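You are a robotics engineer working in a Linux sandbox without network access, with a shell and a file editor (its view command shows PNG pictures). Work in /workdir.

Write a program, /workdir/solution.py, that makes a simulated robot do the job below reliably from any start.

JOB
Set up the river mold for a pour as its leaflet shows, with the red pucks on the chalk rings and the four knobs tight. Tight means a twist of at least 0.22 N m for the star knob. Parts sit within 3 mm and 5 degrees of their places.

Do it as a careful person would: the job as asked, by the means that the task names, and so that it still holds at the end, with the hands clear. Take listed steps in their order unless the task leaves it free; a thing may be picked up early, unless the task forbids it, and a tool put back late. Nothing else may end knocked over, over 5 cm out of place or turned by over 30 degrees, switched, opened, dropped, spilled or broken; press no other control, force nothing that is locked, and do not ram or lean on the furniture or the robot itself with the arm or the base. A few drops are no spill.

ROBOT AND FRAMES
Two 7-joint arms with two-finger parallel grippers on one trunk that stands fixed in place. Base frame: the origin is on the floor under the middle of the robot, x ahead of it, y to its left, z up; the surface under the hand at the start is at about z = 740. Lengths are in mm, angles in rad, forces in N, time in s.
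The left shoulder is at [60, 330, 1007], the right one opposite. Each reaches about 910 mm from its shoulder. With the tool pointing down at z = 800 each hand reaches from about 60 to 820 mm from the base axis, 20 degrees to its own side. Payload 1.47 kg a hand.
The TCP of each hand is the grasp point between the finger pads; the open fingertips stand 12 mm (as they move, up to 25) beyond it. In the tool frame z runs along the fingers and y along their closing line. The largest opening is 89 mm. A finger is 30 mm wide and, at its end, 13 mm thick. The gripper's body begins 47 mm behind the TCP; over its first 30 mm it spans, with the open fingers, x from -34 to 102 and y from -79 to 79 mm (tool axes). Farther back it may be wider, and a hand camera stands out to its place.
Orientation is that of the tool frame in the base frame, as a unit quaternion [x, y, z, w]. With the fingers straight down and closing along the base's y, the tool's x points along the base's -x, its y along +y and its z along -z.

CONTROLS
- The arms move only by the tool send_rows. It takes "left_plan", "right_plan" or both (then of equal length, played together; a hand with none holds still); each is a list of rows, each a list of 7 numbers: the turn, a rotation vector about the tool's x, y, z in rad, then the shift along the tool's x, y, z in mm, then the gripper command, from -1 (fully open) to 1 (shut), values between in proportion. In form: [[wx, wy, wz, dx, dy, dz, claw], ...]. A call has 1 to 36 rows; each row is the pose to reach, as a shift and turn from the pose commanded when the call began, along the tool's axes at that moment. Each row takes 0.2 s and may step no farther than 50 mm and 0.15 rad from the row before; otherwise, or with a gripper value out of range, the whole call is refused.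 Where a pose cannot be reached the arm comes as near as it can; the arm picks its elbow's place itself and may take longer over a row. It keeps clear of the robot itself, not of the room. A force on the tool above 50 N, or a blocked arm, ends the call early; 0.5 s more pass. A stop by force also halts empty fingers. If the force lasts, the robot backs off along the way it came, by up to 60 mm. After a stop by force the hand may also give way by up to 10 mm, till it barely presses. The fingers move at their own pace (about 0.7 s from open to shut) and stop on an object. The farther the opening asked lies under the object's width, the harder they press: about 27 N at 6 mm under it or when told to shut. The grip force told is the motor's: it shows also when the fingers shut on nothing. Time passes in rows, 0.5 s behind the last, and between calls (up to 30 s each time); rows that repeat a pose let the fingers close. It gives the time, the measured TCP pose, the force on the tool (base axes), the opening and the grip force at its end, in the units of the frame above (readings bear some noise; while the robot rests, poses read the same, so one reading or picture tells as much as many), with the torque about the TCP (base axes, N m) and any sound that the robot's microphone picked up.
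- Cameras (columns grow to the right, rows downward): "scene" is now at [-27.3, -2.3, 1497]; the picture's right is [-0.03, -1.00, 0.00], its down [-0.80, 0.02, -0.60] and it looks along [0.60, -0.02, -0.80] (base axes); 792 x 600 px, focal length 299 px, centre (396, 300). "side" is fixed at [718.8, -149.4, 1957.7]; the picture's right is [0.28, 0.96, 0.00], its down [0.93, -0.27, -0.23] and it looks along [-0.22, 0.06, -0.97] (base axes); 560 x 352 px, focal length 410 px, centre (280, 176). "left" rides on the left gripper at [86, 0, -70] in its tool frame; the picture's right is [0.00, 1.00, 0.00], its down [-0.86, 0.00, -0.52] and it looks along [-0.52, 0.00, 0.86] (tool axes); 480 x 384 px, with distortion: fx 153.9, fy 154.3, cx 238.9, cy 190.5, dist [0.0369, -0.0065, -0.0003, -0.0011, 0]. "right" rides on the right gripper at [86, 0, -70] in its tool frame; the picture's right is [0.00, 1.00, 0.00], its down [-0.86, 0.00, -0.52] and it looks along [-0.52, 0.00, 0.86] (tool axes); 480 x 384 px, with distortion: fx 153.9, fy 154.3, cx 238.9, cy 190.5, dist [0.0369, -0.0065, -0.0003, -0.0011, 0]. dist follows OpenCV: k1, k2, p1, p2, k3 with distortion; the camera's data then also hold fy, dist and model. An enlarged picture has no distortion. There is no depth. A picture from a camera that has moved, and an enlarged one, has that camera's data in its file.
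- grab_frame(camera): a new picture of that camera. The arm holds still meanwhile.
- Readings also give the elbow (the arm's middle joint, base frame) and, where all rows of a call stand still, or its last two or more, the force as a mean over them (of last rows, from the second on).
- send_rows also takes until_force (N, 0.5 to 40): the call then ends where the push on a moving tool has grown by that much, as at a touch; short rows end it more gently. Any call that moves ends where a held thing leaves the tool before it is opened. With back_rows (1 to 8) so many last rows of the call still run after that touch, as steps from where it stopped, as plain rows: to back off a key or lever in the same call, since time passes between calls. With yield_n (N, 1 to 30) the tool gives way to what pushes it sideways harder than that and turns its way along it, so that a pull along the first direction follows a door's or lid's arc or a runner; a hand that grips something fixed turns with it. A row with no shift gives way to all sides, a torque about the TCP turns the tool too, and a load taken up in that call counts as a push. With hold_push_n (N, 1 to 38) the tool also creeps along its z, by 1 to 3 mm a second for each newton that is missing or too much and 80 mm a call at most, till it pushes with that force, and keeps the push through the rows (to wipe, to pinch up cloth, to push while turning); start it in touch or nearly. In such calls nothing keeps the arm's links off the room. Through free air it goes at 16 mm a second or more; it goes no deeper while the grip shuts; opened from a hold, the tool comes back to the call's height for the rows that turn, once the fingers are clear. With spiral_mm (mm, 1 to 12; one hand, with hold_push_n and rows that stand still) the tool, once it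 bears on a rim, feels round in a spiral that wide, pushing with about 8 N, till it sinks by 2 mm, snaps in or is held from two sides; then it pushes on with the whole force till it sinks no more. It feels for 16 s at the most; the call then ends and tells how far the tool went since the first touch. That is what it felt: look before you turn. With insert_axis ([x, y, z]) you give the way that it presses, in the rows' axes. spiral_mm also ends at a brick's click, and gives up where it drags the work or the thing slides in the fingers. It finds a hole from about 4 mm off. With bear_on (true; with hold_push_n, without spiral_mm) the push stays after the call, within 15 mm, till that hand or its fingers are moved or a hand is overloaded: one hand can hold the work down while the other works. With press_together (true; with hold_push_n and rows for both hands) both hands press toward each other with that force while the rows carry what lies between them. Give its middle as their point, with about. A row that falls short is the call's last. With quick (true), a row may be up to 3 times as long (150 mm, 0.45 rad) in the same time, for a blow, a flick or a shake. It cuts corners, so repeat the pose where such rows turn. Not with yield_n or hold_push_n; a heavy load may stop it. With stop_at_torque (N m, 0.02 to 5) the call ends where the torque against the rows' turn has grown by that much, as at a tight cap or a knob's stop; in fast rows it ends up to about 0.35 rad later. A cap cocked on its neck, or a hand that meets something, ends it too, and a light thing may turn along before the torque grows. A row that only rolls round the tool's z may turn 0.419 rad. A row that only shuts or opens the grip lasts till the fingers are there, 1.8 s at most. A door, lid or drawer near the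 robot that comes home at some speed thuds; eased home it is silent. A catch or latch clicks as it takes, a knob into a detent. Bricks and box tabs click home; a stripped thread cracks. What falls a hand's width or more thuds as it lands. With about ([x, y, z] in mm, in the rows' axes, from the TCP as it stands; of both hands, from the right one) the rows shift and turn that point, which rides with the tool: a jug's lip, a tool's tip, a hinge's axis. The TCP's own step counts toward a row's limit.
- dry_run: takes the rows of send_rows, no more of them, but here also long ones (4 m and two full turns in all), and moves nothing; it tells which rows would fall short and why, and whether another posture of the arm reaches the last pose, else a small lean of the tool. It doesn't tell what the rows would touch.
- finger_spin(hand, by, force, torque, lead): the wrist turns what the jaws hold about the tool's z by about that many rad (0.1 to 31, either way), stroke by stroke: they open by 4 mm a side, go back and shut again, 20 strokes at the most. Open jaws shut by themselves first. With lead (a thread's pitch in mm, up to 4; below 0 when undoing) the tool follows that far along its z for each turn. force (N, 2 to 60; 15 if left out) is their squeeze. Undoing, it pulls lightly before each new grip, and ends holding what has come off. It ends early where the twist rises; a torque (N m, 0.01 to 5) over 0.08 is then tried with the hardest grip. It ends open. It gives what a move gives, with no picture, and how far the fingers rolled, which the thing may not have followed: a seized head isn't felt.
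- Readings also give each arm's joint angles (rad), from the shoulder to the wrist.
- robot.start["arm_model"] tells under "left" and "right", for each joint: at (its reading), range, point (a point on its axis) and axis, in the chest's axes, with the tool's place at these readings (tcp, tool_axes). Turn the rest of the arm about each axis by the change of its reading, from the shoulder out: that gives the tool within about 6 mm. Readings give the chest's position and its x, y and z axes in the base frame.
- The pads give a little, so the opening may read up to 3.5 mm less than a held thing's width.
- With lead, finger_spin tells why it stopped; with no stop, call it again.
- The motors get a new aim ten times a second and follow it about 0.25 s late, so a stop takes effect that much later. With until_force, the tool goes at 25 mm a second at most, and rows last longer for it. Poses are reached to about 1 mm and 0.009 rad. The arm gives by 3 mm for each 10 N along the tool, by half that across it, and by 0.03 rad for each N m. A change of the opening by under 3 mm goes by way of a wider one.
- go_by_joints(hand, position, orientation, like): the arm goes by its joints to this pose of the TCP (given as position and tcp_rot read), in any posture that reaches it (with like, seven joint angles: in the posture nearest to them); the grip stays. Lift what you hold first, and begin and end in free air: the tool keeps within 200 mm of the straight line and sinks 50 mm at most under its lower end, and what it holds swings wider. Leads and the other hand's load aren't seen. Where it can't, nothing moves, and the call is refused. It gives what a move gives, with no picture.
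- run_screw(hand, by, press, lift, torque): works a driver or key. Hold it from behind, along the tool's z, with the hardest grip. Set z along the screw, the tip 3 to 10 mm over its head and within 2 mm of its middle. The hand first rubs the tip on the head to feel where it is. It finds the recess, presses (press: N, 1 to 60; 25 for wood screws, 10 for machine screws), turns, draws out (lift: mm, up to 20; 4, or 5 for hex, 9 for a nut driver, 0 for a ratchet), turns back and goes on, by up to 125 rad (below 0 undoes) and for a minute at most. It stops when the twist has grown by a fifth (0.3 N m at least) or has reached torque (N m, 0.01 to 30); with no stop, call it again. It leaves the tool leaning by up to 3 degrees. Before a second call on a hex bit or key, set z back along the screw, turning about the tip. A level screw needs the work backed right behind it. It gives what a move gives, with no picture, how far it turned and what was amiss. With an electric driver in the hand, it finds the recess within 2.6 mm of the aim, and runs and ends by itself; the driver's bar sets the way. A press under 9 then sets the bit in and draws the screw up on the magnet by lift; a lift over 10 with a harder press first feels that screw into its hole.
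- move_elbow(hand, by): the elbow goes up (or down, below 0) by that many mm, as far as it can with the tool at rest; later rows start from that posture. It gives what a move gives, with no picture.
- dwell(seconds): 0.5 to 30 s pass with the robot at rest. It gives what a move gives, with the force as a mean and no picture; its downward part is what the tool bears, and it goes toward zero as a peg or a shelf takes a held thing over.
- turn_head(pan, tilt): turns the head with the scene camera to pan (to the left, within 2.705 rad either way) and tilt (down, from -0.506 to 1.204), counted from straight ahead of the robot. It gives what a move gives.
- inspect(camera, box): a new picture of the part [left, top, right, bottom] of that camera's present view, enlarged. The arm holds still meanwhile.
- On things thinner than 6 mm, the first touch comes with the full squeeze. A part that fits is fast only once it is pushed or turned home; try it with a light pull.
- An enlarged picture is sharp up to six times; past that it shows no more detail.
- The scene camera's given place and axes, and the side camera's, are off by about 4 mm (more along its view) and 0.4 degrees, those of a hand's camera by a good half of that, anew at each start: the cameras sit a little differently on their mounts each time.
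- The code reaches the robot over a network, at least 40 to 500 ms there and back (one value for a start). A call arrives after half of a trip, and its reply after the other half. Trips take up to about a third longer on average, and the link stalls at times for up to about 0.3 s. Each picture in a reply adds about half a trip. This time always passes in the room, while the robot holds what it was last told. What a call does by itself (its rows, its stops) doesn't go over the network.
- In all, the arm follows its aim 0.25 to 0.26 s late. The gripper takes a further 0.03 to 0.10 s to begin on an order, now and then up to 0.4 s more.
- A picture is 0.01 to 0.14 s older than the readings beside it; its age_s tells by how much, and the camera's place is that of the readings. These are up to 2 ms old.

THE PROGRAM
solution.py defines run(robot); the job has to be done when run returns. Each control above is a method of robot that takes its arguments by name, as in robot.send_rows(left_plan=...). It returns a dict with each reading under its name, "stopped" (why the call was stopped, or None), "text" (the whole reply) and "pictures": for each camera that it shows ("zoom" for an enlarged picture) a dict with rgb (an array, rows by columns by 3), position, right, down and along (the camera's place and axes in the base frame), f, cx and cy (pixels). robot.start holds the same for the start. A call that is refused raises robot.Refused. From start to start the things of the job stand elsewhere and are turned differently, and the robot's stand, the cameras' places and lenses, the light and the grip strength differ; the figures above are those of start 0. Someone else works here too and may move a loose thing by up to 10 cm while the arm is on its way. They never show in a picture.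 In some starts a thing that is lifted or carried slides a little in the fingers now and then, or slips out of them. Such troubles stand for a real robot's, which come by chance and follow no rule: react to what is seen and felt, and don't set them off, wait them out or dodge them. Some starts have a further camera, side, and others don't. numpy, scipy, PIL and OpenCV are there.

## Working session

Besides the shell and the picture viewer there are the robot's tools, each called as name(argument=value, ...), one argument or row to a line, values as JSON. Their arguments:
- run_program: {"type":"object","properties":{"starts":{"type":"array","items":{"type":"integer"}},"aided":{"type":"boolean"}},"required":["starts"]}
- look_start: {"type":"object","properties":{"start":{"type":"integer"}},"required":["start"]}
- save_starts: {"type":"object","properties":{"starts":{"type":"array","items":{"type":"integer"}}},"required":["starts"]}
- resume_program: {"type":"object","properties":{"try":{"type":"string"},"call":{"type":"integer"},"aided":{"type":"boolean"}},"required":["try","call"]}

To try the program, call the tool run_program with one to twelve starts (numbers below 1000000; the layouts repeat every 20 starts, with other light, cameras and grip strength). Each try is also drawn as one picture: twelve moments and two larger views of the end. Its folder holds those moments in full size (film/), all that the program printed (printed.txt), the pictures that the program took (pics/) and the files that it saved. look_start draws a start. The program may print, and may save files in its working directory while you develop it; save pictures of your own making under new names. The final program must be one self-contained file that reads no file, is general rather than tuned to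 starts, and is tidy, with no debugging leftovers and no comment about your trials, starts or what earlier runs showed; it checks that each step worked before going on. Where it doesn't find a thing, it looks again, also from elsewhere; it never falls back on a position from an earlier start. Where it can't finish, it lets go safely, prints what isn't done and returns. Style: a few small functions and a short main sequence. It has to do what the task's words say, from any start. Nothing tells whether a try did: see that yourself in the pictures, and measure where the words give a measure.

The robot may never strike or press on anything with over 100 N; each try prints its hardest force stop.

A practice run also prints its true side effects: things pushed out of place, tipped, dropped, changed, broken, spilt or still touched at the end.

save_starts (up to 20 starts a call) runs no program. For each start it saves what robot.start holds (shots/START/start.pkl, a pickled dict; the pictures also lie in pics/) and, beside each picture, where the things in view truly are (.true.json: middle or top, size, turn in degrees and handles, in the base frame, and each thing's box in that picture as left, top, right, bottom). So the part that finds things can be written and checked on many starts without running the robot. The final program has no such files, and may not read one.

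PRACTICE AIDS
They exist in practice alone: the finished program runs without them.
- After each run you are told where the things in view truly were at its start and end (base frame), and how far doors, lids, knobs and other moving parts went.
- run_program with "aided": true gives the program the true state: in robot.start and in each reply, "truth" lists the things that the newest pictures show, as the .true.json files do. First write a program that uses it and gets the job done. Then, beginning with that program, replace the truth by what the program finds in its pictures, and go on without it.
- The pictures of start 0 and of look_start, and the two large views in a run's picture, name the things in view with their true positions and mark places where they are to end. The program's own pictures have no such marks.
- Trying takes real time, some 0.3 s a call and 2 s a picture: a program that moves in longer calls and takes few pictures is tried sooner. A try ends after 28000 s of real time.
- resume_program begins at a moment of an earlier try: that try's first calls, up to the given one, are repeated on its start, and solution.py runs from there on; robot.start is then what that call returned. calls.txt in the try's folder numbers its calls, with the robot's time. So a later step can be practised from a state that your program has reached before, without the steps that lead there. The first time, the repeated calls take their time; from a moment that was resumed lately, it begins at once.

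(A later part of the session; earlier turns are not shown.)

```bash
cd /workdir && cat src/d_bench.py src/x1.py; cat dev/m.py dev/u.py dev/tv.py dev/tr.py
```

```text
# ---------------------------------------------------------------- the bench

WORK_AREA = ((250, 900), (-780, 620))
STUDS = [(x, y) for y in (75, -75) for x in (90, -90)]
SURE = 0.6


class Part:
    def __init__(self, shape, frame):
        self.shape, self.frame, self.seat = shape, frame, None

    def corners(self, margin=0.0, frame=None):
        half = self.shape.half + margin
        corners = itertools.product((-half[0], half[0]), (-half[1], half[1]), (margin / 2, -self.shape.height))
        return carry_points(self.frame if frame is None else frame, list(corners))


class Bench:
    """What is known of the mold and of the parts, and the ways to look at them."""

    def __init__(self, robot):
        self.robot = robot
        self.arms = [Arm(robot, "left"), Arm(robot, "right")]
        self.head, self.head_frame = Camera(robot, "scene"), None
        self.plate, self.studs, self.leaflet, self.parts = None, [], None, []
        self.safe_z = TABLE + 123

    @property
    def mold(self):
        return self.plate.frame

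    def things(self, but=None):
        return [thing for thing in (self.plate, *self.studs, *self.parts) if thing is not but]

    def solids(self, but=None):
        """All that may hide something from a camera."""
        return [t.shape.solid(t.frame) for t in self.things(but)] + [s for arm in self.arms for s in arm.solids()]

    def clearance(self, points, but=None):
        """How far the points keep from the things on the table and from the leaning leaflet."""
        low, high = points.min(axis=0) - ROOMY, points.max(axis=0) + ROOMY
        near = [t for t in self.things(but) if t.frame[2, 3] > low[2]
                and norm(np.clip(t.frame[:2, 3], low[:2], high[:2]) - t.frame[:2, 3]) < norm(t.shape.half)]
        return min([t.shape.clearance(t.frame, points) for t in near] + [self.leaflet_clearance(points)])

    def leaflet_clearance(self, points):
        if self.leaflet is None:
            return ROOMY
        along, behind, above = carry_points(inverse(self.leaflet), points).T
        return min(ROOMY, np.maximum(np.abs(along) - 215, 0.5 * above - 0.87 * (behind + 22)).min())

    def rise(self, arm, load=None):
        """Lifts the hand till it and its load are clear of everything; tells whether nothing stopped it."""
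        lowest = min(carry_points(arm.pose, hand_points(arm.width) if load is None else load)[:, 2].min(),
                     carry_points(arm.pose, (0, 0, 25))[2])
        if self.safe_z - lowest < 3:
            return True
        top = raised(arm.pose, self.safe_z - lowest)
        if arm.posture(top, 8) is None and self.safe_z - lowest > 55 and not arm.move(raised(arm.pose, 50)):
            return False
        return arm.move(arm.drawn_in(top))

    def park(self, *arms):
        for arm in arms or self.arms:
            if not arm.parked:
                self.rise(arm)
                arm.parked = arm.swing(pointing_down((250, 560 * arm.sign, 1000), 0))

    def head_view(self, points):
        picture = self.head.shoot(self.head_frame, points)
        picture.frame = self.head_frame
        return picture

    def survey_views(self):
        self.park()
        (x0, x1), (y0, y1) = WORK_AREA
        return [self.head_view(list(itertools.product((x0, x1), (y - 30, y + (y1 - y0) / 3 + 30), (TABLE, TABLE + 45))))
                for y in np.linspace(y0, y1, 4)[:-1]]

    def find_plate(self):
        """Finds the base plate with the head, turning it further if need be."""
        for pan in (-0.1, 0.2, -0.4):
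            self.robot.turn_head(pan=pan, tilt=0.93)
            self.head_frame = Picture(self.robot.grab_frame(camera="scene")["pictures"]["scene"]).given
            pictures = self.survey_views()
            guesses = candidates(PLATE, pictures, ((330, 720), (-400, 300)), TABLE + PLATE.height)[:2]
            fits = [fit(PLATE, guess @ flat(yaw=yaw), (3, 3, 3, 0.005, 0.005, 0.02), pictures)
                    for guess in guesses for yaw in (0, PI)]
            frame, share = max(fits, key=lambda entry: entry[1], default=(None, 0))
            if share > SURE:
                self.plate = Part(PLATE, flat(*frame[:2, 3], TABLE + PLATE.height, yaw_of(frame)))
                return
        raise Trouble("the base plate is not to be seen")

    def plate_views(self, arm):
        """The hand camera's given pose and the plate as seen from it, with the wrist turned four ways."""
        views = []
        toward = self.mold[:3, 3] - arm.shoulder
        for turn in (2.4, 0.8, -0.8, -2.4):
            yaw = math.atan2(toward[1], toward[0]) + turn
            arm.swing(pointing_down(self.mold[:3, 3] + (0, 0, 150), yaw))
            picture = arm.look(self.plate.corners(15))
            frame, share = fit(PLATE, self.mold, (5, 5, 4, 0.006, 0.006, 0.015), [picture], arm.solids())
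            frame, share = fit(PLATE, frame, (1.5, 1.5, 1.5, 0.005, 0.005, 0.005), [picture], arm.solids())
            DBG.fit('cal', PLATE, frame, share, [picture], arm.solids())  #DBG
            if share > SURE:
                views.append((picture.given, inverse(picture.frame) @ frame))
                white = np.median(top_colours(PLATE, frame, [picture], arm.solids()), axis=0) * arm.camera.white
        if len(views) < 3:
            raise Trouble(f"the {arm.side} hand camera does not show the base plate")
        arm.camera.white = white
        self.park(arm)
        return views

    def calibrate(self):
        """Works out where the plate truly is and how the cameras sit on their mounts."""
        views = [self.plate_views(arm) for arm in self.arms]
        reading, mounting = np.repeat([0.5, 0.0015], 3), np.repeat([2.0, 0.0035], 3)

        def misses(x):
            mold = self.mold @ flat(x[0], x[1], 0, x[2])
            return np.concatenate([offset(nudged(given, mount), mold @ inverse(seen)) / reading
                                   for mount, own in zip((x[3:9], x[9:]), views) for given, seen in own]
                                  + [x[3:9] / mounting, x[9:] / mounting])

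        x = least_squares(misses, np.zeros(15), x_scale=np.r_[1, 1, 0.003, mounting, mounting]).x
        DBG.say('calibration', x * np.r_[1, 1, 1000, 1, 1, 1, 1000, 1000, 1000, 1, 1, 1, 1000, 1000, 1000], misses(x).reshape(-1, 6).std(0))  #DBG
        self.plate.frame = self.mold @ flat(x[0], x[1], 0, x[2])
        for arm, mount in zip(self.arms, (x[3:9], x[9:])):
            arm.camera.mount = nudged(np.eye(4), mount)
        self.studs = [Part(shape, self.mold @ flat(x, y, shape.height)) for x, y in STUDS for shape in (STUD, NUT)]
        picture = self.head_view(self.plate.corners(25))
        for spread in ((6, 6, 5, 0.008, 0.008, 0.012), (2, 2, 4, 0.01, 0.01, 0.005)):
            frame, share = fit(PLATE, self.mold, spread, [picture], self.solids(self.plate))
            picture.frame = self.head_frame = self.mold @ inverse(frame) @ picture.frame
        DBG.fit('head', PLATE, self.mold, share, [picture], self.solids(self.plate))  #DBG
        DBG.say('mold', self.mold[:3, 3], yaw_of(self.mold), 'head', offset(picture.given, self.head_frame) * [1, 1, 1, 1000, 1000, 1000])  #DBG
        if share < SURE:
            raise Trouble("the head camera does not show the base plate")
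        self.head.white = np.median(top_colours(PLATE, self.mold, [picture]), axis=0) * self.head.white

    def is_free(self, shape, frame, but=None):
        """Whether a part could stand there without being inside something else."""
        inner = along_outline(shape.outline * (1 - 3 / shape.half), 6)[0]
        points = carry_points(frame, np.c_[inner, np.full(len(inner), 3 - shape.height)])
        return self.clearance(points, but) > 0

    def search(self, shape, pictures, area, z, count, but=None):
        """The poses, best first, of parts of this shape that are not known yet."""
        solids, found = self.solids(but), []
        guesses = (guess for guess in candidates(shape, pictures, area, z) if self.is_free(shape, guess, but))
        for guess in itertools.islice(guesses, count + 6):
            sureness, frame = settle(shape, guess, pictures, solids)
            if shape is LONG_WALL:
                sides = frame, frame @ flat(yaw=PI)
                sureness, frame = settle(shape, max(sides, key=lambda f: spot_contrast(shape, f, pictures, solids)), pictures, solids)
            found.append((sureness, frame))
        DBG.say('search', shape.name, ' '.join(f'{q:.2f}({g[0,3]:.0f},{g[1,3]:.0f},{np.degrees(yaw_of(g)):.0f})' for q, g in sorted(found, key=lambda entry: -entry[0])[:count + 3]))  #DBG
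        return [frame for sureness, frame in sorted(found, key=lambda entry: -entry[0]) if sureness > SURE]

    def survey(self, shapes):
        """Looks afresh, with the head, for the loose parts of these shapes."""
        pictures = self.survey_views()
        if self.leaflet is None:
            x, y = self.mold[:2, 3]
            for foot in candidates(LEAFLET_FOOT, pictures, ((x + 200, x + 420), (y - 250, y + 250)), TABLE):
                if abs(yaw_of(foot) - PI / 2) < 0.4:
                    self.leaflet = foot @ flat(yaw=PI)
                    break
        self.parts = [part for part in self.parts if part.seat is not None or part.shape not in shapes]
        for shape in shapes:
            self.add_found(shape, pictures, WORK_AREA, TABLE + shape.height)

    def missing(self, shape):
        return KIT[shape] - sum(part.shape is shape for part in self.parts)

    def add_found(self, shape, pictures, area, z):
        for frame in self.search(shape, pictures, area, z, self.missing(shape)) if self.missing(shape) else ():
            if self.missing(shape) and self.is_free(shape, frame):
                self.parts.append(Part(shape, frame))

    def register(self, arm, pictures):
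        """Corrects the arm's pose, and that of its pictures, by where these show the base plate."""
        spread = (0.7, 0.7, 0.7, 0.002, 0.002, 0.002)
        frame, share = fit(PLATE, self.mold, spread, pictures, self.solids(self.plate))
        DBG.fit('reg', PLATE, frame, share, pictures, self.solids(self.plate))  #DBG
        if share > 0.4:
            correction = self.mold @ inverse(frame)
            arm.pose = correction @ arm.pose
            for picture in pictures:
                picture.frame = correction @ picture.frame

def run(robot):
    b = Bench(robot); b.find_plate(); b.calibrate(); b.survey(list(KIT))
    arm = b.arms[0]
    arm.swing(pointing_down(b.mold[:3,3]+(0,0,150), PI/2*-1))
    arm.move(pointing_down(b.mold[:3,3]+(0,0,110), PI/2*-1))
    rng=np.random.default_rng(0)
    def meas():
        ps=[arm.look(b.plate.corners(10))]; p0=arm.pose; b.register(arm,ps); return p0
    meas(); ref=arm.pose
    for mode in range(3):
      for i in range(10):
        before=arm.pose
        d=np.r_[rng.normal(size=2)*.8,0,0,0,rng.normal()*.003] if mode<2 else np.zeros(6)
        if mode==0: arm.rows([d])
        else: arm.rows([d*.5+[0,0,-8,0,0,0],d+[0,0,-8,0,0,0],d+[0,0,-4,0,0,0],d])
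        rd=arm.pose; p0=meas()
        DBG.say(mode,'asked',six(d),'err',six(offset(before,arm.pose)-d),'camread',six(offset(arm.pose,p0)),'tcpread',six(offset(arm.pose,rd)))
      p=b.head_view(b.plate.corners(25)); f,q=fit(PLATE,b.mold,(1,1,1,.003,.003,.003),[p],b.solids(b.plate)); DBG.say('head',six(offset(b.mold,f)),q)
import sys,glob,cv2,numpy as np
d=glob.glob(f'/workdir/runs/{sys.argv[1]}*')[0]
fs=[]
for a in sys.argv[2:]:
    if '-' in a and a[0].isdigit(): lo,hi=map(int,a.split('-')); ks=range(lo,hi+1)
    elif a.isdigit(): ks=[int(a)]
    else: fs+=sorted(glob.glob(f'{d}/{a}')); continue
    for k in ks: fs+=glob.glob(f'{d}/d{k:03d}_*.jpg')
ims=[cv2.imread(f) for f in fs]; ims=[cv2.resize(i,(i.shape[1]*384//i.shape[0],384),interpolation=cv2.INTER_AREA) for i in ims]
rows=[[]];W=1500
for i in ims:
    if sum(x.shape[1] for x in rows[-1])+i.shape[1]>W and rows[-1]: rows.append([])
    rows[-1].append(i)
rows=[np.hstack(r) for r in rows]; W=max(r.shape[1] for r in rows)
cv2.imwrite('/workdir/dev/a.png',np.vstack([np.pad(r,((0,0),(0,W-r.shape[1]),(0,0))) for r in rows]))
import numpy as np, json, cv2, glob, pickle
from PIL import Image
from scipy.spatial.transform import Rotation as Rot
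np.set_printoptions(precision=2,suppress=True,linewidth=200)
def load(path):
    path=path.replace('.png','').replace('.json','')
    c=json.load(open(path+'.json'))
    for k in('position','right','down','along'): c[k]=np.array(c[k],float)
    c['rgb']=np.array(Image.open(path+'.png').convert('RGB'))
    return c
def proj(c,P):
    d=np.array(P,float)-c['position']; z=d@c['along']; x=d@c['right']/z; y=d@c['down']/z
    if 'dist' in c:
        k=c['dist']; r2=x*x+y*y; s=1+k[0]*r2+k[1]*r2*r2
        x,y=x*s+2*k[2]*x*y+k[3]*(r2+2*x*x),y*s+k[2]*(r2+2*y*y)+2*k[3]*x*y
    return np.stack([c['cx']+c['f']*x,c['cy']+c.get('fy',c['f'])*y],-1)
def rect(c,z,x0,x1,y0,y1,s=3):
    X,Y=np.meshgrid(np.arange(x1,x0,-1/s),np.arange(y1,y0,-1/s),indexing='ij')
    uv=proj(c,np.stack([X,Y,np.full_like(X,z)],-1)).astype(np.float32)-0.5
    return cv2.remap(c['rgb'],uv[...,0],uv[...,1],cv2.INTER_CUBIC)
def sv(im,name='a'): Image.fromarray(im).save(f'/workdir/dev/{name}.png')
import sys,time,pickle,glob
sys.path.insert(0,'/workdir/dev')
from u import load,sv
from tr import truth
exec(open('/workdir/src/a_geom.py').read()+open('/workdir/src/b_vision.py').read())
np.set_printoptions(precision=2,suppress=True,linewidth=200)
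NM={'long mold wall':LONG_WALL,'short mold wall':SHORT_WALL,'walnut slab':SLAB,'clamp bar':BAR,'hold-down puck':PUCK,'bubble level':LEVEL,'star knob':KNOB}
def tpose(t):
    sh=NM[t['name']]; yaw=np.radians(t['yaw'])+(PI/2 if sh in(SHORT_WALL,BAR) else 0)
    return flat(t['centre'][0],t['centre'][1],TABLE+sh.height,yaw)
if __name__=='__main__':
  cols={}
  for i in range(20):
    d=load(f'/workdir/shots/{i}/pics/000_scene'); p=Picture(d); t0=time.time()
    c,s=candidates(PLATE,[p],((400,700),(-350,150)),758,3)
    res=[fit(PLATE,g@flat(yaw=a),(3,3,3,.005,.005,.02),[p]) for g in c[:1] for a in(0,PI)]
    f,q=max(res,key=lambda r:r[1]); w=np.median(top_colours(PLATE,f,[p]),0)
    print(i,f[:3,3],round(np.degrees(yaw_of(f)),1),np.array(s),np.array([r[1] for r in res]),w*210,round(time.time()-t0,1))
    p=Picture(d,white=w*210)
    for t in truth(i):
        sh=NM[t['name']]; f,q=fit(sh,tpose(t),(4,4,.1,.001,.001,.02),[p])
        if q>.7: cols.setdefault(sh.name,[]).append(np.median(top_colours(sh,f,[p]),0))
  for k,v in cols.items(): print(k,len(v),np.median(v,0),np.percentile(v,10,0),np.percentile(v,90,0))
import json,glob,collections
def truth(i):
    out=[]
    for f in sorted(glob.glob(f'/workdir/shots/{i}/pics/*.true.json')):
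        for t in json.load(open(f))['things']:
            if not any(o['name']==t['name'] and o['centre']==t['centre'] for o in out): out.append(t)
    return out
if __name__=='__main__':
    sizes=collections.defaultdict(set)
    for i in range(20):
        T=sorted(truth(i),key=lambda t:t['name'])
        print(i,len(T),' '.join(f"{ {'long mold wall':'L','short mold wall':'S','walnut slab':'W','clamp bar':'B','hold-down puck':'P','bubble level':'V','star knob':'K'}.get(t['name'],t['name'])}({t['centre'][0]:.0f},{t['centre'][1]:.0f}"+(f",{t['yaw']:.0f})" if t['name'][:4] in('long','shor','waln','clam') else ')') for t in T))
        for t in T: sizes[t['name']].add((tuple(t['size']),t['centre'][2],tuple(t.keys())))
    for k,v in sizes.items(): print(k,v)
```

```bash
cd /workdir && python3 dev/tr.py; ls runs/007_start0 runs/007_start0/* | head -60; cat shots/0/pics/000_scene.true.json | head -60
```

```text
0 16 V(522,363) B(550,-477,95) B(522,-568,89) P(394,268) P(592,349) P(722,369) P(368,171) L(552,167,8) L(621,241,0) S(526,296,-90) S(473,448,-171) K(695,-13) K(738,75) K(756,-224) W(499,-283,-3) W(579,-381,177)
1 16 V(593,452) B(494,-382,85) B(621,-506,-48) P(396,450) P(555,506) P(605,399) P(410,519) L(540,229,7) L(561,313,10) S(483,425,-3) S(736,441,-156) K(706,169) K(702,81) K(699,-91) W(524,-208,-2) W(539,-293,-180)
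2 16 V(586,178) B(424,-421,-82) B(425,-553,72) P(489,152) P(515,466) P(378,427) P(459,427) L(714,167,87) L(517,230,0) S(623,471,-149) S(530,383,-94) K(636,91) K(332,-10) K(639,-133) W(490,-233,-173) W(598,-326,0)
3 16 V(567,271) B(512,-489,-97) B(476,-581,-75) P(440,304) P(375,398) P(594,92) P(401,173) L(505,135,0) L(592,206,2) S(498,401,10) S(670,331,-131) K(642,37) K(685,-27) K(610,-168) W(709,-336,2) W(502,-418,179)
4 16 V(425,412) B(497,-410,87) B(678,-507,-119) P(514,400) P(566,369) P(389,337) P(371,163) L(559,182,-2) L(564,222,0) S(552,320,-96) S(680,351,-26) K(721,80) K(684,-20) K(687,-149) W(512,-240,-11) W(540,-334,179)
5 16 V(575,381) B(449,-456,-95) B(545,-584,-140) P(425,371) P(380,291) P(592,232) P(356,352) L(507,114,0) L(472,157,2) S(475,213,-83) S(680,365,-53) K(642,-300) K(627,-96) K(610,-21) W(456,-285,-6) W(517,-380,175)
6 16 V(585,274) B(499,-568,-88) B(508,-655,108) P(618,199) P(401,214) P(489,3) P(548,148) L(584,48,1) L(546,93,-4) S(422,344,57) S(721,222,-131) K(815,79) K(687,-24) K(705,-89) W(595,-390,-10) W(576,-496,-176)
7 16 V(672,195) B(570,-498,-105) B(637,-587,-94) P(489,214) P(435,180) P(449,273) P(629,283) L(598,88,-6) L(605,137,0) S(787,238,69) S(670,378,57) K(711,-229) K(707,-3) K(750,-133) W(555,-326,1) W(568,-405,-175)
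8 16 V(514,321) B(460,-432,-82) B(409,-557,-112) P(290,156) P(363,280) P(533,380) P(383,338) L(501,161,0) L(455,237,0) S(299,398,161) S(655,330,-38) K(672,217) K(622,-47) K(609,72) W(396,-230,3) W(476,-354,177)
9 16 V(796,134) B(626,-523,-94) B(692,-589,-85) P(654,80) P(491,261) P(620,327) P(486,333) L(429,113,-91) L(606,134,-2) S(528,60,-81) S(667,232,143) K(551,243) K(778,-143) K(716,-136) W(610,-350,-7) W(616,-452,179)
10 16 V(551,299) B(576,-398,-93) B(667,-477,74) P(429,396) P(555,405) P(462,464) P(713,482) L(664,175,-8) L(586,246,2) S(497,337,171) S(698,356,-154) K(618,328) K(685,-141) K(678,-217) W(489,-256,178) W(511,-330,-1)
11 16 V(396,440) B(531,-504,70) B(450,-394,82) P(613,440) P(454,455) P(332,165) P(350,516) L(518,251,-3) L(515,310,0) S(394,385,-81) S(450,544,-103) K(513,401) K(732,-208) K(624,-139) W(452,-222,0) W(484,-315,175)
12 16 V(508,357) B(641,-496,-77) B(583,-575,82) P(758,79) P(688,129) P(497,289) P(755,367) L(424,73,-89) L(605,187,0) S(624,273,-158) S(547,124,118) K(789,298) K(699,36) K(425,-186) W(568,-294,5) W(676,-409,178)
13 16 V(528,322) B(528,-510,-91) B(593,-620,118) P(366,371) P(652,258) P(360,254) P(425,302) L(533,95,4) L(495,154,-2) S(425,193,-86) S(669,36,85) K(334,23) K(633,-51) K(336,-72) W(539,-347,-5) W(530,-439,-180)
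14 16 V(577,297) B(495,-520,-90) B(593,-650,-25) P(381,10) P(651,253) P(512,183) P(449,177) L(590,79,7) L(555,137,0) S(393,278,170) S(735,194,-75) K(377,-54) K(656,-256) K(664,-53) W(597,-327,-3) W(598,-432,2)
15 16 V(438,183) B(659,-602,99) B(522,-689,-104) P(622,10) P(437,287) P(484,312) P(861,33) L(679,173,14) L(590,97,4) S(432,-208,13) S(583,291,95) K(735,-45) K(717,-192) K(733,-123) W(581,-426,-175) W(600,-504,-180)
16 16 V(671,103) B(589,-542,96) B(461,-477,-84) P(589,309) P(523,374) P(328,325) P(476,330) L(514,194,-6) L(528,244,3) S(385,432,47) S(626,414,-33) K(612,99) K(649,28) K(645,-47) W(587,-271,173) W(523,-394,178)
17 16 V(396,351) B(527,-522,-89) B(475,-640,123) P(428,279) P(461,340) P(630,226) P(393,218) L(532,91,-2) L(555,137,0) S(509,203,-107) S(545,301,151) K(652,-54) K(697,-297) K(702,-148) W(490,-390,-179) W(587,-457,179)
18 16 V(604,417) B(457,-428,-93) B(486,-506,-81) P(527,367) P(323,381) P(431,381) P(377,350) L(538,165,-8) L(483,225,-1) S(412,292,-76) S(359,484,-176) K(704,306) K(594,325) K(653,-156) W(508,-273,-5) W(615,-357,0)
19 16 V(514,397) B(438,-433,-84) B(556,-502,-88) P(495,327) P(380,312) P(322,105) P(483,199) L(479,160,1) L(505,237,0) S(585,452,-92) S(624,365,91) K(700,135) K(605,-61) K(669,-130) W(463,-276,0) W(455,-356,176)
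bubble level {((26.0, 26.0, 15.0), 747.0, ('name', 'centre', 'size', 'yaw', 'tilt', 'foot_top_z', 'box'))}
clamp bar {((26.0, 212.0, 16.0), 748.0, ('name', 'centre', 'size', 'yaw', 'tilt', 'foot_top_z')), ((26.0, 212.0, 16.0), 748.0, ('name', 'centre', 'size', 'yaw', 'tilt', 'foot_top_z', 'box'))}
hold-down puck {((26.0, 26.0, 22.0), 751.0, ('name', 'centre', 'size', 'yaw', 'tilt', 'foot_top_z')), ((26.0, 26.0, 22.0), 751.0, ('name', 'centre', 'size', 'yaw', 'tilt', 'foot_top_z', 'box'))}
long mold wall {((310.0, 12.0, 44.0), 762.0, ('name', 'centre', 'size', 'yaw', 'tilt', 'foot_top_z', 'box'))}
short mold wall {((12.0, 127.0, 44.0), 762.0, ('name', 'centre', 'size', 'yaw', 'tilt', 'foot_top_z', 'box'))}
star knob {((35.0, 33.0, 20.0), 750.0, ('name', 'centre', 'size', 'yaw', 'tilt', 'foot_top_z', 'box')), ((35.0, 33.0, 20.0), 750.0, ('name', 'centre', 'size', 'yaw', 'tilt', 'foot_top_z'))}
walnut slab {((258.0, 47.0, 22.0), 751.0, ('name', 'centre', 'size', 'yaw', 'tilt', 'foot_top_z', 'box'))}
runs/007_start0/calls.txt
runs/007_start0/d001_cal.jpg
runs/007_start0/d002_cal.jpg
runs/007_start0/d003_cal.jpg
runs/007_start0/d004_cal.jpg
runs/007_start0/d005_cal.jpg
runs/007_start0/d006_cal.jpg
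runs/007_start0/d007_cal.jpg
runs/007_start0/d008_cal.jpg
runs/007_start0/d009_head.jpg
runs/007_start0/d010_reg.jpg
runs/007_start0/d011_reg.jpg
runs/007_start0/d012_reg.jpg
runs/007_start0/d013_reg.jpg
runs/007_start0/d014_reg.jpg
runs/007_start0/d015_reg.jpg
runs/007_start0/d016_reg.jpg
runs/007_start0/d017_reg.jpg
runs/007_start0/d018_reg.jpg
runs/007_start0/d019_reg.jpg
runs/007_start0/d020_reg.jpg
runs/007_start0/d021_reg.jpg
runs/007_start0/d022_reg.jpg
runs/007_start0/d023_reg.jpg
runs/007_start0/d024_reg.jpg
runs/007_start0/d025_reg.jpg
runs/007_start0/d026_reg.jpg
runs/007_start0/d027_reg.jpg
runs/007_start0/d028_reg.jpg
runs/007_start0/d029_reg.jpg
runs/007_start0/d030_reg.jpg
runs/007_start0/d031_reg.jpg
runs/007_start0/d032_reg.jpg
runs/007_start0/d033_reg.jpg
runs/007_start0/d034_reg.jpg
runs/007_start0/d035_reg.jpg
runs/007_start0/d036_reg.jpg
runs/007_start0/d037_reg.jpg
runs/007_start0/d038_reg.jpg
runs/007_start0/d039_reg.jpg
runs/007_start0/d040_reg.jpg
runs/007_start0/film.png
runs/007_start0/printed.txt
runs/007_start0/solution.py

runs/007_start0:
calls.txt
d001_cal.jpg
d002_cal.jpg
d003_cal.jpg
d004_cal.jpg
d005_cal.jpg
d006_cal.jpg
d007_cal.jpg
d008_cal.jpg
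d009_head.jpg
d010_reg.jpg
d011_reg.jpg
d012_reg.jpg
d013_reg.jpg
{"time_s": 0.0, "things": [{"name": "long mold wall", "centre": [552.0, 167.0, 762.0], "size": [310.0, 12.0, 44.0], "yaw": 8.0, "tilt": 0, "foot_top_z": [740.0, 784.0], "box": [332, 257, 344, 343]}, {"name": "short mold wall", "centre": [526.0, 296.0, 762.0], "size": [12.0, 127.0, 44.0], "yaw": -90.0, "tilt": 0, "foot_top_z": [740.0, 784.0], "box": [287, 284, 301, 326]}, {"name": "walnut slab", "centre": [499.0, -283.0, 751.0], "size": [258.0, 47.0, 22.0], "yaw": -3.0, "tilt": 0, "foot_top_z": [740.0, 762.0], "box": [472, 274, 500, 347]}, {"name": "clamp bar", "centre": [550.0, -477.0, 748.0], "size": [26.0, 212.0, 16.0], "yaw": 95.0, "tilt": 0, "foot_top_z": [740.0, 756.0], "box": [523, 267, 560, 322]}, {"name": "long mold wall", "centre": [621.0, 241.0, 762.0], "size": [310.0, 12.0, 44.0], "yaw": 0.0, "tilt": 0, "foot_top_z": [740.0, 784.0], "box": [306, 269, 322, 324]}, {"name": "short mold wall", "centre": [473.0, 448.0, 762.0], "size": [12.0, 127.0, 44.0], "yaw": -171.0, "tilt": 0, "foot_top_z": [740.0, 784.0], "box": [214, 312, 265, 330]}, {"name": "walnut slab", "centre": [579.0, -381.0, 751.0], "size": [258.0, 47.0, 22.0], "yaw": 177.0, "tilt": 0, "foot_top_z": [740.0, 762.0], "box": [493, 256, 523, 322]}, {"name": "clamp bar", "centre": [522.0, -568.0, 748.0], "size": [26.0, 212.0, 16.0], "yaw": 89.0, "tilt": 0, "foot_top_z": [740.0, 756.0], "box": [555, 272, 591, 329]}, {"name": "hold-down puck", "centre": [394.0, 268.0, 751.0], "size": [26.0, 26.0, 22.0], "yaw": -28.0, "tilt": 0, "foot_top_z": [740.0, 762.0], "box": [292, 338, 303, 350]}, {"name": "hold-down puck", "centre": [592.0, 349.0, 751.0], "size": [26.0, 26.0, 22.0], "yaw": 151.0, "tilt": 0, "foot_top_z": [740.0, 762.0], "box": [278, 286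, 288, 296]}, {"name": "hold-down puck", "centre": [722.0, 369.0, 751.0], "size": [26.0, 26.0, 22.0], "yaw": -177.0, "tilt": 0, "foot_top_z": [740.0, 762.0], "box": [279, 257, 289, 267]}, {"name": "hold-down puck", "centre": [368.0, 171.0, 751.0], "size": [26.0, 26.0, 22.0], "yaw": -3.0, "tilt": 0, "foot_top_z": [740.0, 762.0], "box": [326, 345, 336, 357]}, {"name": "bubble level", "centre": [522.0, 363.0, 747.0], "size": [26.0, 26.0, 15.0], "yaw": -8.0, "tilt": 0, "foot_top_z": [740.0, 755.0], "box": [269, 305, 279, 314]}, {"name": "star knob", "centre": [695.0, -13.0, 750.0], "size": [35.0, 33.0, 20.0], "yaw": 96.0, "tilt": 0, "foot_top_z": [740.0, 760.0], "box": [389, 259, 398, 268]}, {"name": "star knob", "centre": [738.0, 75.0, 750.0], "size": [35.0, 33.0, 20.0], "yaw": -113.0, "tilt": 0, "foot_top_z": [740.0, 760.0], "box": [365, 252, 373, 260]}, {"name": "star knob", "centre": [756.0, -224.0, 750.0], "size": [35.0, 33.0, 20.0], "yaw": -169.0, "tilt": 0, "foot_top_z": [740.0, 760.0], "box": [448, 245, 457, 254]}]}
```

View /workdir/start0/pics/000_scene.png

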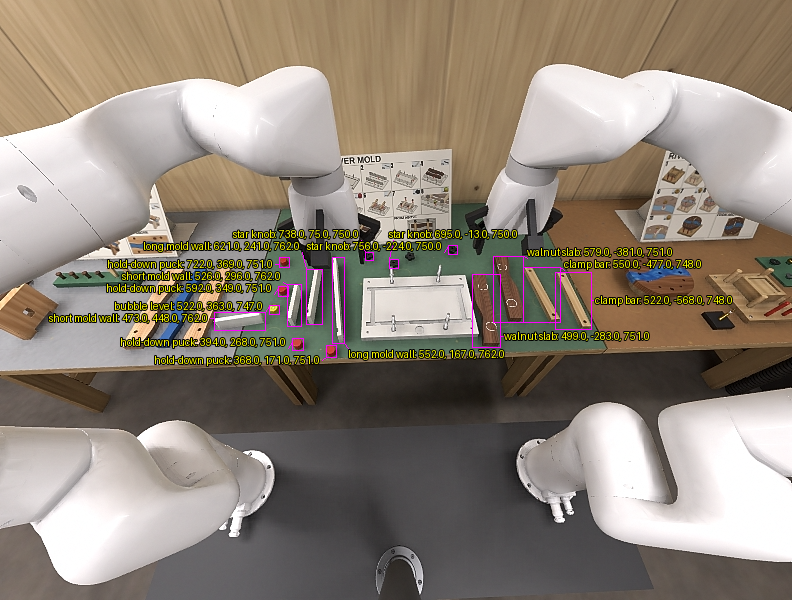

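View /workdir/dev/a.png

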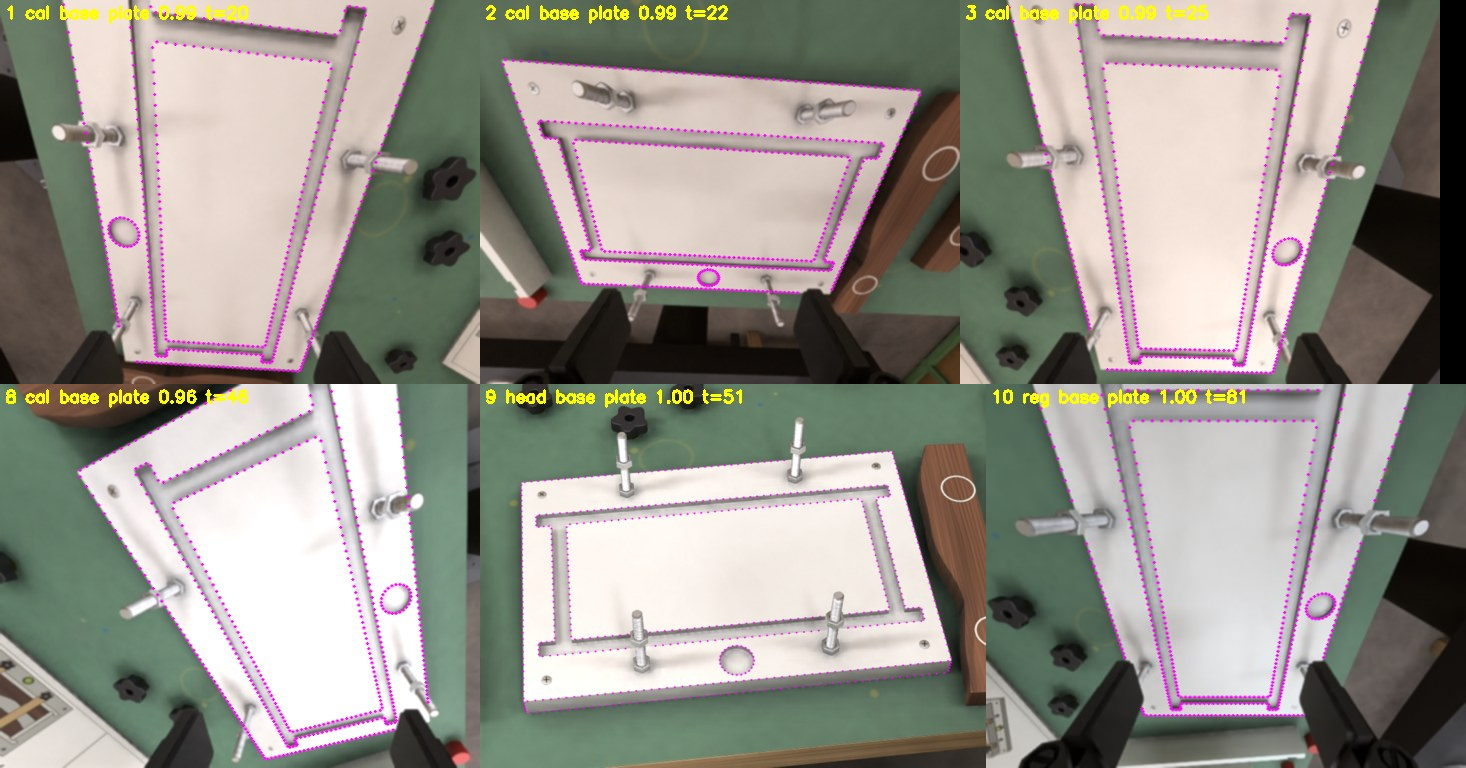

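```bash
cd /workdir && ls runs/002_start0/pics runs/003_start0/pics | head -80; cat runs/007_start0/printed.txt | cut -c1-220 | head -60
```

```text
runs/002_start0/pics:
000_left.json
000_left.png
000_right.json
000_right.png
000_scene.json
000_scene.png
000_side.json
000_side.png
001_zoom.json
001_zoom.png
002_zoom.json
002_zoom.png
003_zoom.json
003_zoom.png
004_zoom.json
004_zoom.png
005_zoom.json
005_zoom.png

runs/003_start0/pics:
000_left.json
000_left.png
000_right.json
000_right.png
000_scene.json
000_scene.png
000_side.json
000_side.png
002_scene.json
002_scene.png
003_zoom.json
003_zoom.png
004_zoom.json
004_zoom.png
005_zoom.json
005_zoom.png
006_zoom.json
006_zoom.png
007_zoom.json
007_zoom.png
008_zoom.json
008_zoom.png
009_zoom.json
009_zoom.png
[51s #31] calibration [ 4.38  3.98 -2.51  1.99  0.53  7.19  2.14  2.69 -2.84  1.49 -0.86  1.49  2.8  -2.93  1.38] [1.42 0.92 1.45 1.35 1.1  0.5 ]
[51s #31] mold [515.1  -79.66 758.  ] 0.0023989091524032773 head [ 2.36  0.55 -0.58  5.88 -7.18  7.71]
[51s #31] search long wall 0.83(551,167,8) 0.80(620,241,0) 0.55(526,163,8) 0.49(576,170,8) 0.48(645,241,0)
[51s #31] search short wall 0.93(525,296,1) 0.78(471,448,99) 0.45(394,21,90) 0.41(394,-176,90) 0.33(394,-123,90)
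[51s #31] search slab 0.81(500,-282,-3) 0.80(578,-380,177) 0.27(456,-279,-4) 0.21(868,-607,-180) 0.20(759,-607,-180)
[51s #31] search puck 0.94(367,171,-0) 0.93(392,267,-0) 0.85(590,348,-0) 0.81(720,369,-0) 0.22(701,360,-0) 0.18(575,339,-0)
[51s #31] search clamp bar 0.88(550,-476,5) 0.87(522,-567,179) 0.55(507,559,-180) 0.43(592,559,-180) 0.42(560,559,-180)
[51s #31] search knob 0.94(736,76,31) 0.92(726,-71,20) 0.90(755,-223,46) 0.88(693,-13,23) 0.49(745,-221,45) 0.48(716,-71,23) 0.44(683,-14,28)
[51s #31] search level 0.90(520,362,-0)
[82s #40] 0 asked [ 0.1 -0.1  0.   0.   0.   1.9] err [-0.3  0.  -0.  -0.1  0.4 -2.1] camread [ 0.9 -0.2 -0.3 -0.2 -2.   0.9] tcpread [ 0.3  0.5  0.6  0.4 -1.1 -1.5]
[83s #42] 0 asked [ 0.1 -0.4  0.   0.   0.   1.1] err [-1.3  1.4 -0.9  0.7  0.3 -1.3] camread [ 0.9  0.3 -0.1 -0.1 -1.2 -0. ] tcpread [ 0.3 -0.1  1.  -0.3 -1.5 -1.4]
[84s #44] 0 asked [ 1.   0.8  0.   0.   0.  -2.1] err [-0.   0.3  0.  -0.8  0.   2.2] camread [-0.6  1.6 -0.3 -1.  -1.2  0.8] tcpread [ 0.  -0.3  1.   0.5 -1.5 -1.4]
[85s #46] 0 asked [-1.  -0.5  0.   0.   0.   0.1] err [-0.2  0.3 -0.1 -0.1  0.4 -0.3] camread [ 0.4 -0.5  0.5 -0.5 -0.8 -0.7] tcpread [-0.4  0.5 -1.   0.5 -1.9 -1.2]
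[86s #48] 0 asked [-1.9 -0.2  0.   0.   0.  -3.7] err [ 0.8  0.1  0.3  0.8 -0.1  3.9] camread [ 1.5 -0.1  0.4 -0.3 -0.5 -0.6] tcpread [-0.4  0.5  0.8 -0.2 -1.9 -1.3]
[87s #50] 0 asked [-0.6 -0.4  0.   0.   0.  -0.9] err [ 0.4 -0.6  0.2 -1.3 -0.7  1.2] camread [-0.2  0.4 -0.3 -0.9 -1.9  0.6] tcpread [ 0.7  0.7  0.1  1.1 -1.1 -1.5]
[88s #52] 0 asked [ 0.3  0.8  0.   0.   0.  -0.4] err [-0.4  0.3 -1.   1.5  1.8  0.2] camread [-0.3 -0.2  0.6 -0.  -1.4 -0.1] tcpread [-0.2  0.5  0.2 -0.4 -2.9 -1.4]
[89s #54] 0 asked [ 1.1 -0.5  0.   0.   0.   1.1] err [ 0.  -0.4  0.2 -1.  -1.7 -0.9] camread [ 0.2  0.8  0.7 -0.5 -0.6  0. ] tcpread [-0.5  0.9  1.3  0.6 -1.3 -1.5]
[90s #56] 0 asked [ 0.7  0.1  0.   0.   0.  -2.2] err [-0.7  0.  -0.1  0.6 -0.  -7.1] camread [ 1.6  0.7 -0.7 -0.3 -1.3 -1.9] tcpread [-0.5  0.9  1.2  0.1 -1.3  2.2]
[91s #58] 0 asked [-0.7 -0.4  0.   0.   0.   0.7] err [ 0.7  0.4  0.  -0.  -0.1 -0.4] camread [ 1.6  0.7 -0.6 -0.3 -1.2 -1.8] tcpread [-0.5  0.9  1.2  0.1 -1.2  1.9]
[91s #58] head [ 0.  -0.1 -0.  -0.  -0.  -0.1] 0.998799662581459
[93s #61] 1 asked [-0.8 -0.2  0.   0.   0.  -0.5] err [-0.7 -0.9  1.6 -1.4  0.3  0.5] camread [ 1.   0.6  0.  -0.8 -0.3 -0.2] tcpread [-0.7 -0.6  1.   1.5 -1.5  1.9]
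[95s #63] 1 asked [0.4 0.2 0.  0.  0.  1.1] err [-0.4 -1.  -1.2  0.8 -0.2 -1. ] camread [ 1.6  1.8  0.2 -0.7 -0.  -0.5] tcpread [ 0.4  1.2  1.   0.7 -1.3  1.8]
[96s #65] 1 asked [-0.5 -0.1  0.   0.   0.   2.4] err [ 0.8  0.7  0.5 -0.5 -0.2  6.1] camread [ 0.   0.7  0.4 -0.8 -0.9  0.2] tcpread [ 0.5  1.2  1.  -1.6 -1.2  0.4]
[98s #67] 1 asked [ 1.2 -1.   0.   0.   0.   4.5] err [-0.1  1.1 -0.3  0.5  0.1 -4.6] camread [-0.1  1.5  0.2 -0.6 -1.4 -0.5] tcpread [-0.3  1.1  0.7 -2.2 -1.2  0.5]
[100s #69] 1 asked [1.1 0.6 0.  0.  0.  0.8] err [-0.3  0.3 -0.2 -1.1 -0.4 -0.8] camread [-0.1  0.5  0.4 -0.9 -2.3  0.1] tcpread [-0.8  0.1  0.2 -1.  -0.8  0.5]
[101s #71] 1 asked [-0.3  1.2  0.   0.   0.   5.9] err [ 0.2 -0.5 -0.2  0.4 -0.3  3.2] camread [ 1.   1.   0.4 -0.5 -0.6  0.7] tcpread [-0.4  0.1  1.  -1.5 -0.6  1.4]
[103s #73] 1 asked [1.4 1.1 0.  0.  0.  1.1] err [-0.4 -0.9  0.5 -1.3 -1.4 -1.1] camread [ 1.4  0.2  0.6 -0.7 -1.7 -0.3] tcpread [-0.3  1.1 -0.  -0.2  0.8  1.4]
[104s #75] 1 asked [-1. -0.  0.  0.  0.  2.] err [ 0.8  1.1  0.2  1.7  1.1 -1.9] camread [-0.2  0.9 -0.3 -0.2 -0.7  0.2] tcpread [ 0.3  0.2  0.2 -1.9 -0.3  1.3]
[106s #77] 1 asked [-1.   0.3  0.   0.   0.   1.3] err [-0.5 -1.3 -0.2 -0.1  0.5 -1.9] camread [ 0.7  0.4 -0.3 -0.3 -0.2 -1.3] tcpread [ 1.7  0.1 -0.6 -1.8 -0.8  1.8]
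[108s #79] 1 asked [ 0.6 -0.9  0.   0.   0.  -2. ] err [-0.4  1.  -0.5 -0.2 -0.2  2.3] camread [ 1.2  0.6  0.1 -0.  -0.3 -0.8] tcpread [-0.1  0.8  0.8 -0.2  0.8  1.5]
[108s #79] head [ 0.  -0.1 -0.  -0.  -0.  -0.1] 0.998490499125489
[110s #82] 2 asked [0. 0. 0. 0. 0. 0.] err [-0.2  0.1 -0.6  0.4  0.1 -0.1] camread [ 1.2  0.5  0.2 -0.3 -0.4 -0.8] tcpread [-0.   0.8  0.9 -0.5  0.7  1.6]
[111s #84] 2 asked [0. 0. 0. 0. 0. 0.] err [ 0.8 -0.4  1.7 -0.9 -0.4 -0.1] camread [ 1.5  1.7  0.8 -0.9 -0.2 -0.7] tcpread [ 0.6  0.4 -0.1 -1.1 -0.4  1.6]
[113s #86] 2 asked [0. 0. 0. 0. 0. 0.] err [-0.6  0.7 -0.2  0.7  0.3  0. ] camread [ 0.9  1.   0.3 -0.6 -0.4  0.9] tcpread [ 0.5  1.   1.  -1.7 -0.7 -1.2]
[114s #88] 2 asked [0. 0. 0. 0. 0. 0.] err [ 0.4  0.3  0.2 -0.3 -0.   0.1] camread [ 0.7  1.   0.4 -0.5 -0.5  0.7] tcpread [ 0.5  1.   1.1 -1.4 -0.7 -1.3]
[116s #90] 2 asked [0. 0. 0. 0. 0. 0.] err [-0.3 -0.2  0.2 -0.   0.1  0.4] camread [ 0.6  0.9  0.2 -0.4 -0.7  0.5] tcpread [ 0.5  1.   1.  -1.4 -0.7  1.1]
[118s #92] 2 asked [0. 0. 0. 0. 0. 0.] err [ 0.1 -0.2 -0.4  0.  -0.1 -0.4] camread [ 0.6  0.9  0.4 -0.5 -0.5  0.7] tcpread [ 0.5  1.1  1.1 -1.4 -0.6  1.5]
[119s #94] 2 asked [0. 0. 0. 0. 0. 0.] err [ 1.4  0.5 -0.7  0.9 -0.9 -0.2] camread [ 0.1  1.3 -0.3  0.2 -1.7 -0.8] tcpread [-0.3  1.   1.9 -2.3  0.3  1.7]
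[121s #96] 2 asked [0. 0. 0. 0. 0. 0.] err [-0.5 -0.9 -0.6 -0.5  0.5 -0. ] camread [ 0.   1.  -0.9 -0.4 -0.7 -0.5] tcpread [-0.3  0.7  0.3 -1.8 -0.3  1.7]
[122s #98] 2 asked [0. 0. 0. 0. 0. 0.] err [-1.  -0.1  1.  -1.   0.5  0.2] camread [-0.2 -0.2  1.2 -0.6 -0.2  0.6] tcpread [-0.8 -0.4  1.4 -0.8 -0.7  1.5]
[124s #100] 2 asked [0. 0. 0. 0. 0. 0.] err [ 1.2 -0.6 -1.2  0.8 -0.3 -0. ] camread [ 1.2  1.8  0.  -1.  -1.1 -0.3] tcpread [-0.9  0.3 -0.1 -0.2  0.9  1.5]
[124s #100] head [-0.  -0.1 -0.  -0.   0.  -0.1] 0.9992461670950752
```

```bash
cd /workdir && python3 -c "
import cv2,glob,numpy as np
fs=sorted(glob.glob('runs/002_start0/pics/00*_zoom.png'))+sorted(glob.glob('runs/003_start0/pics/00*_zoom.png'))
print(fs)
ims=[cv2.resize(cv2.imread(f),(300,225)) for f in fs]
cv2.imwrite('dev/a.png',np.vstack([np.hstack(ims[:6]),np.hstack(ims[6:12])]))
"; ls runs/004_start0/pics | head -50; cat runs/007_start0/calls.txt | head -20
```

```text
['runs/002_start0/pics/001_zoom.png', 'runs/002_start0/pics/002_zoom.png', 'runs/002_start0/pics/003_zoom.png', 'runs/002_start0/pics/004_zoom.png', 'runs/002_start0/pics/005_zoom.png', 'runs/003_start0/pics/003_zoom.png', 'runs/003_start0/pics/004_zoom.png', 'runs/003_start0/pics/005_zoom.png', 'runs/003_start0/pics/006_zoom.png', 'runs/003_start0/pics/007_zoom.png', 'runs/003_start0/pics/008_zoom.png', 'runs/003_start0/pics/009_zoom.png']
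000_left.json
000_left.png
000_right.json
000_right.png
000_scene.json
000_scene.png
000_side.json
000_side.png
004_zoom.json
004_zoom.png
005_zoom.json
005_zoom.png
006_zoom.json
006_zoom.png
008_right.json
008_right.png
009_zoom.json
009_zoom.png
012_right.json
012_right.png
013_zoom.json
013_zoom.png
015_right.json
015_right.png
016_zoom.json
016_zoom.png
018_right.json
018_right.png
019_zoom.json
019_zoom.png
022_right.json
022_right.png
023_zoom.json
023_zoom.png
025_right.json
025_right.png
026_zoom.json
026_zoom.png
029_right.json
029_right.png
030_zoom.json
030_zoom.png
035_left.json
035_left.png
036_zoom.json
036_zoom.png
038_left.json
038_left.png
039_zoom.json
039_zoom.png
1 1.1 s turn_head
2 1.2 s grab_frame
3 3.9 s go_by_joints
4 5.5 s go_by_joints
5 8.9 s go_by_joints
6 9.0 s inspect
7 9.1 s inspect
8 9.3 s inspect
9 16.7 s go_by_joints
10 19.5 s go_by_joints
11 19.6 s inspect
12 22.3 s go_by_joints
13 22.4 s inspect
14 25.0 s go_by_joints
15 25.1 s inspect
16 27.9 s go_by_joints
17 27.9 s inspect
18 30.6 s go_by_joints
19 32.5 s go_by_joints
20 34.1 s go_by_joints
```

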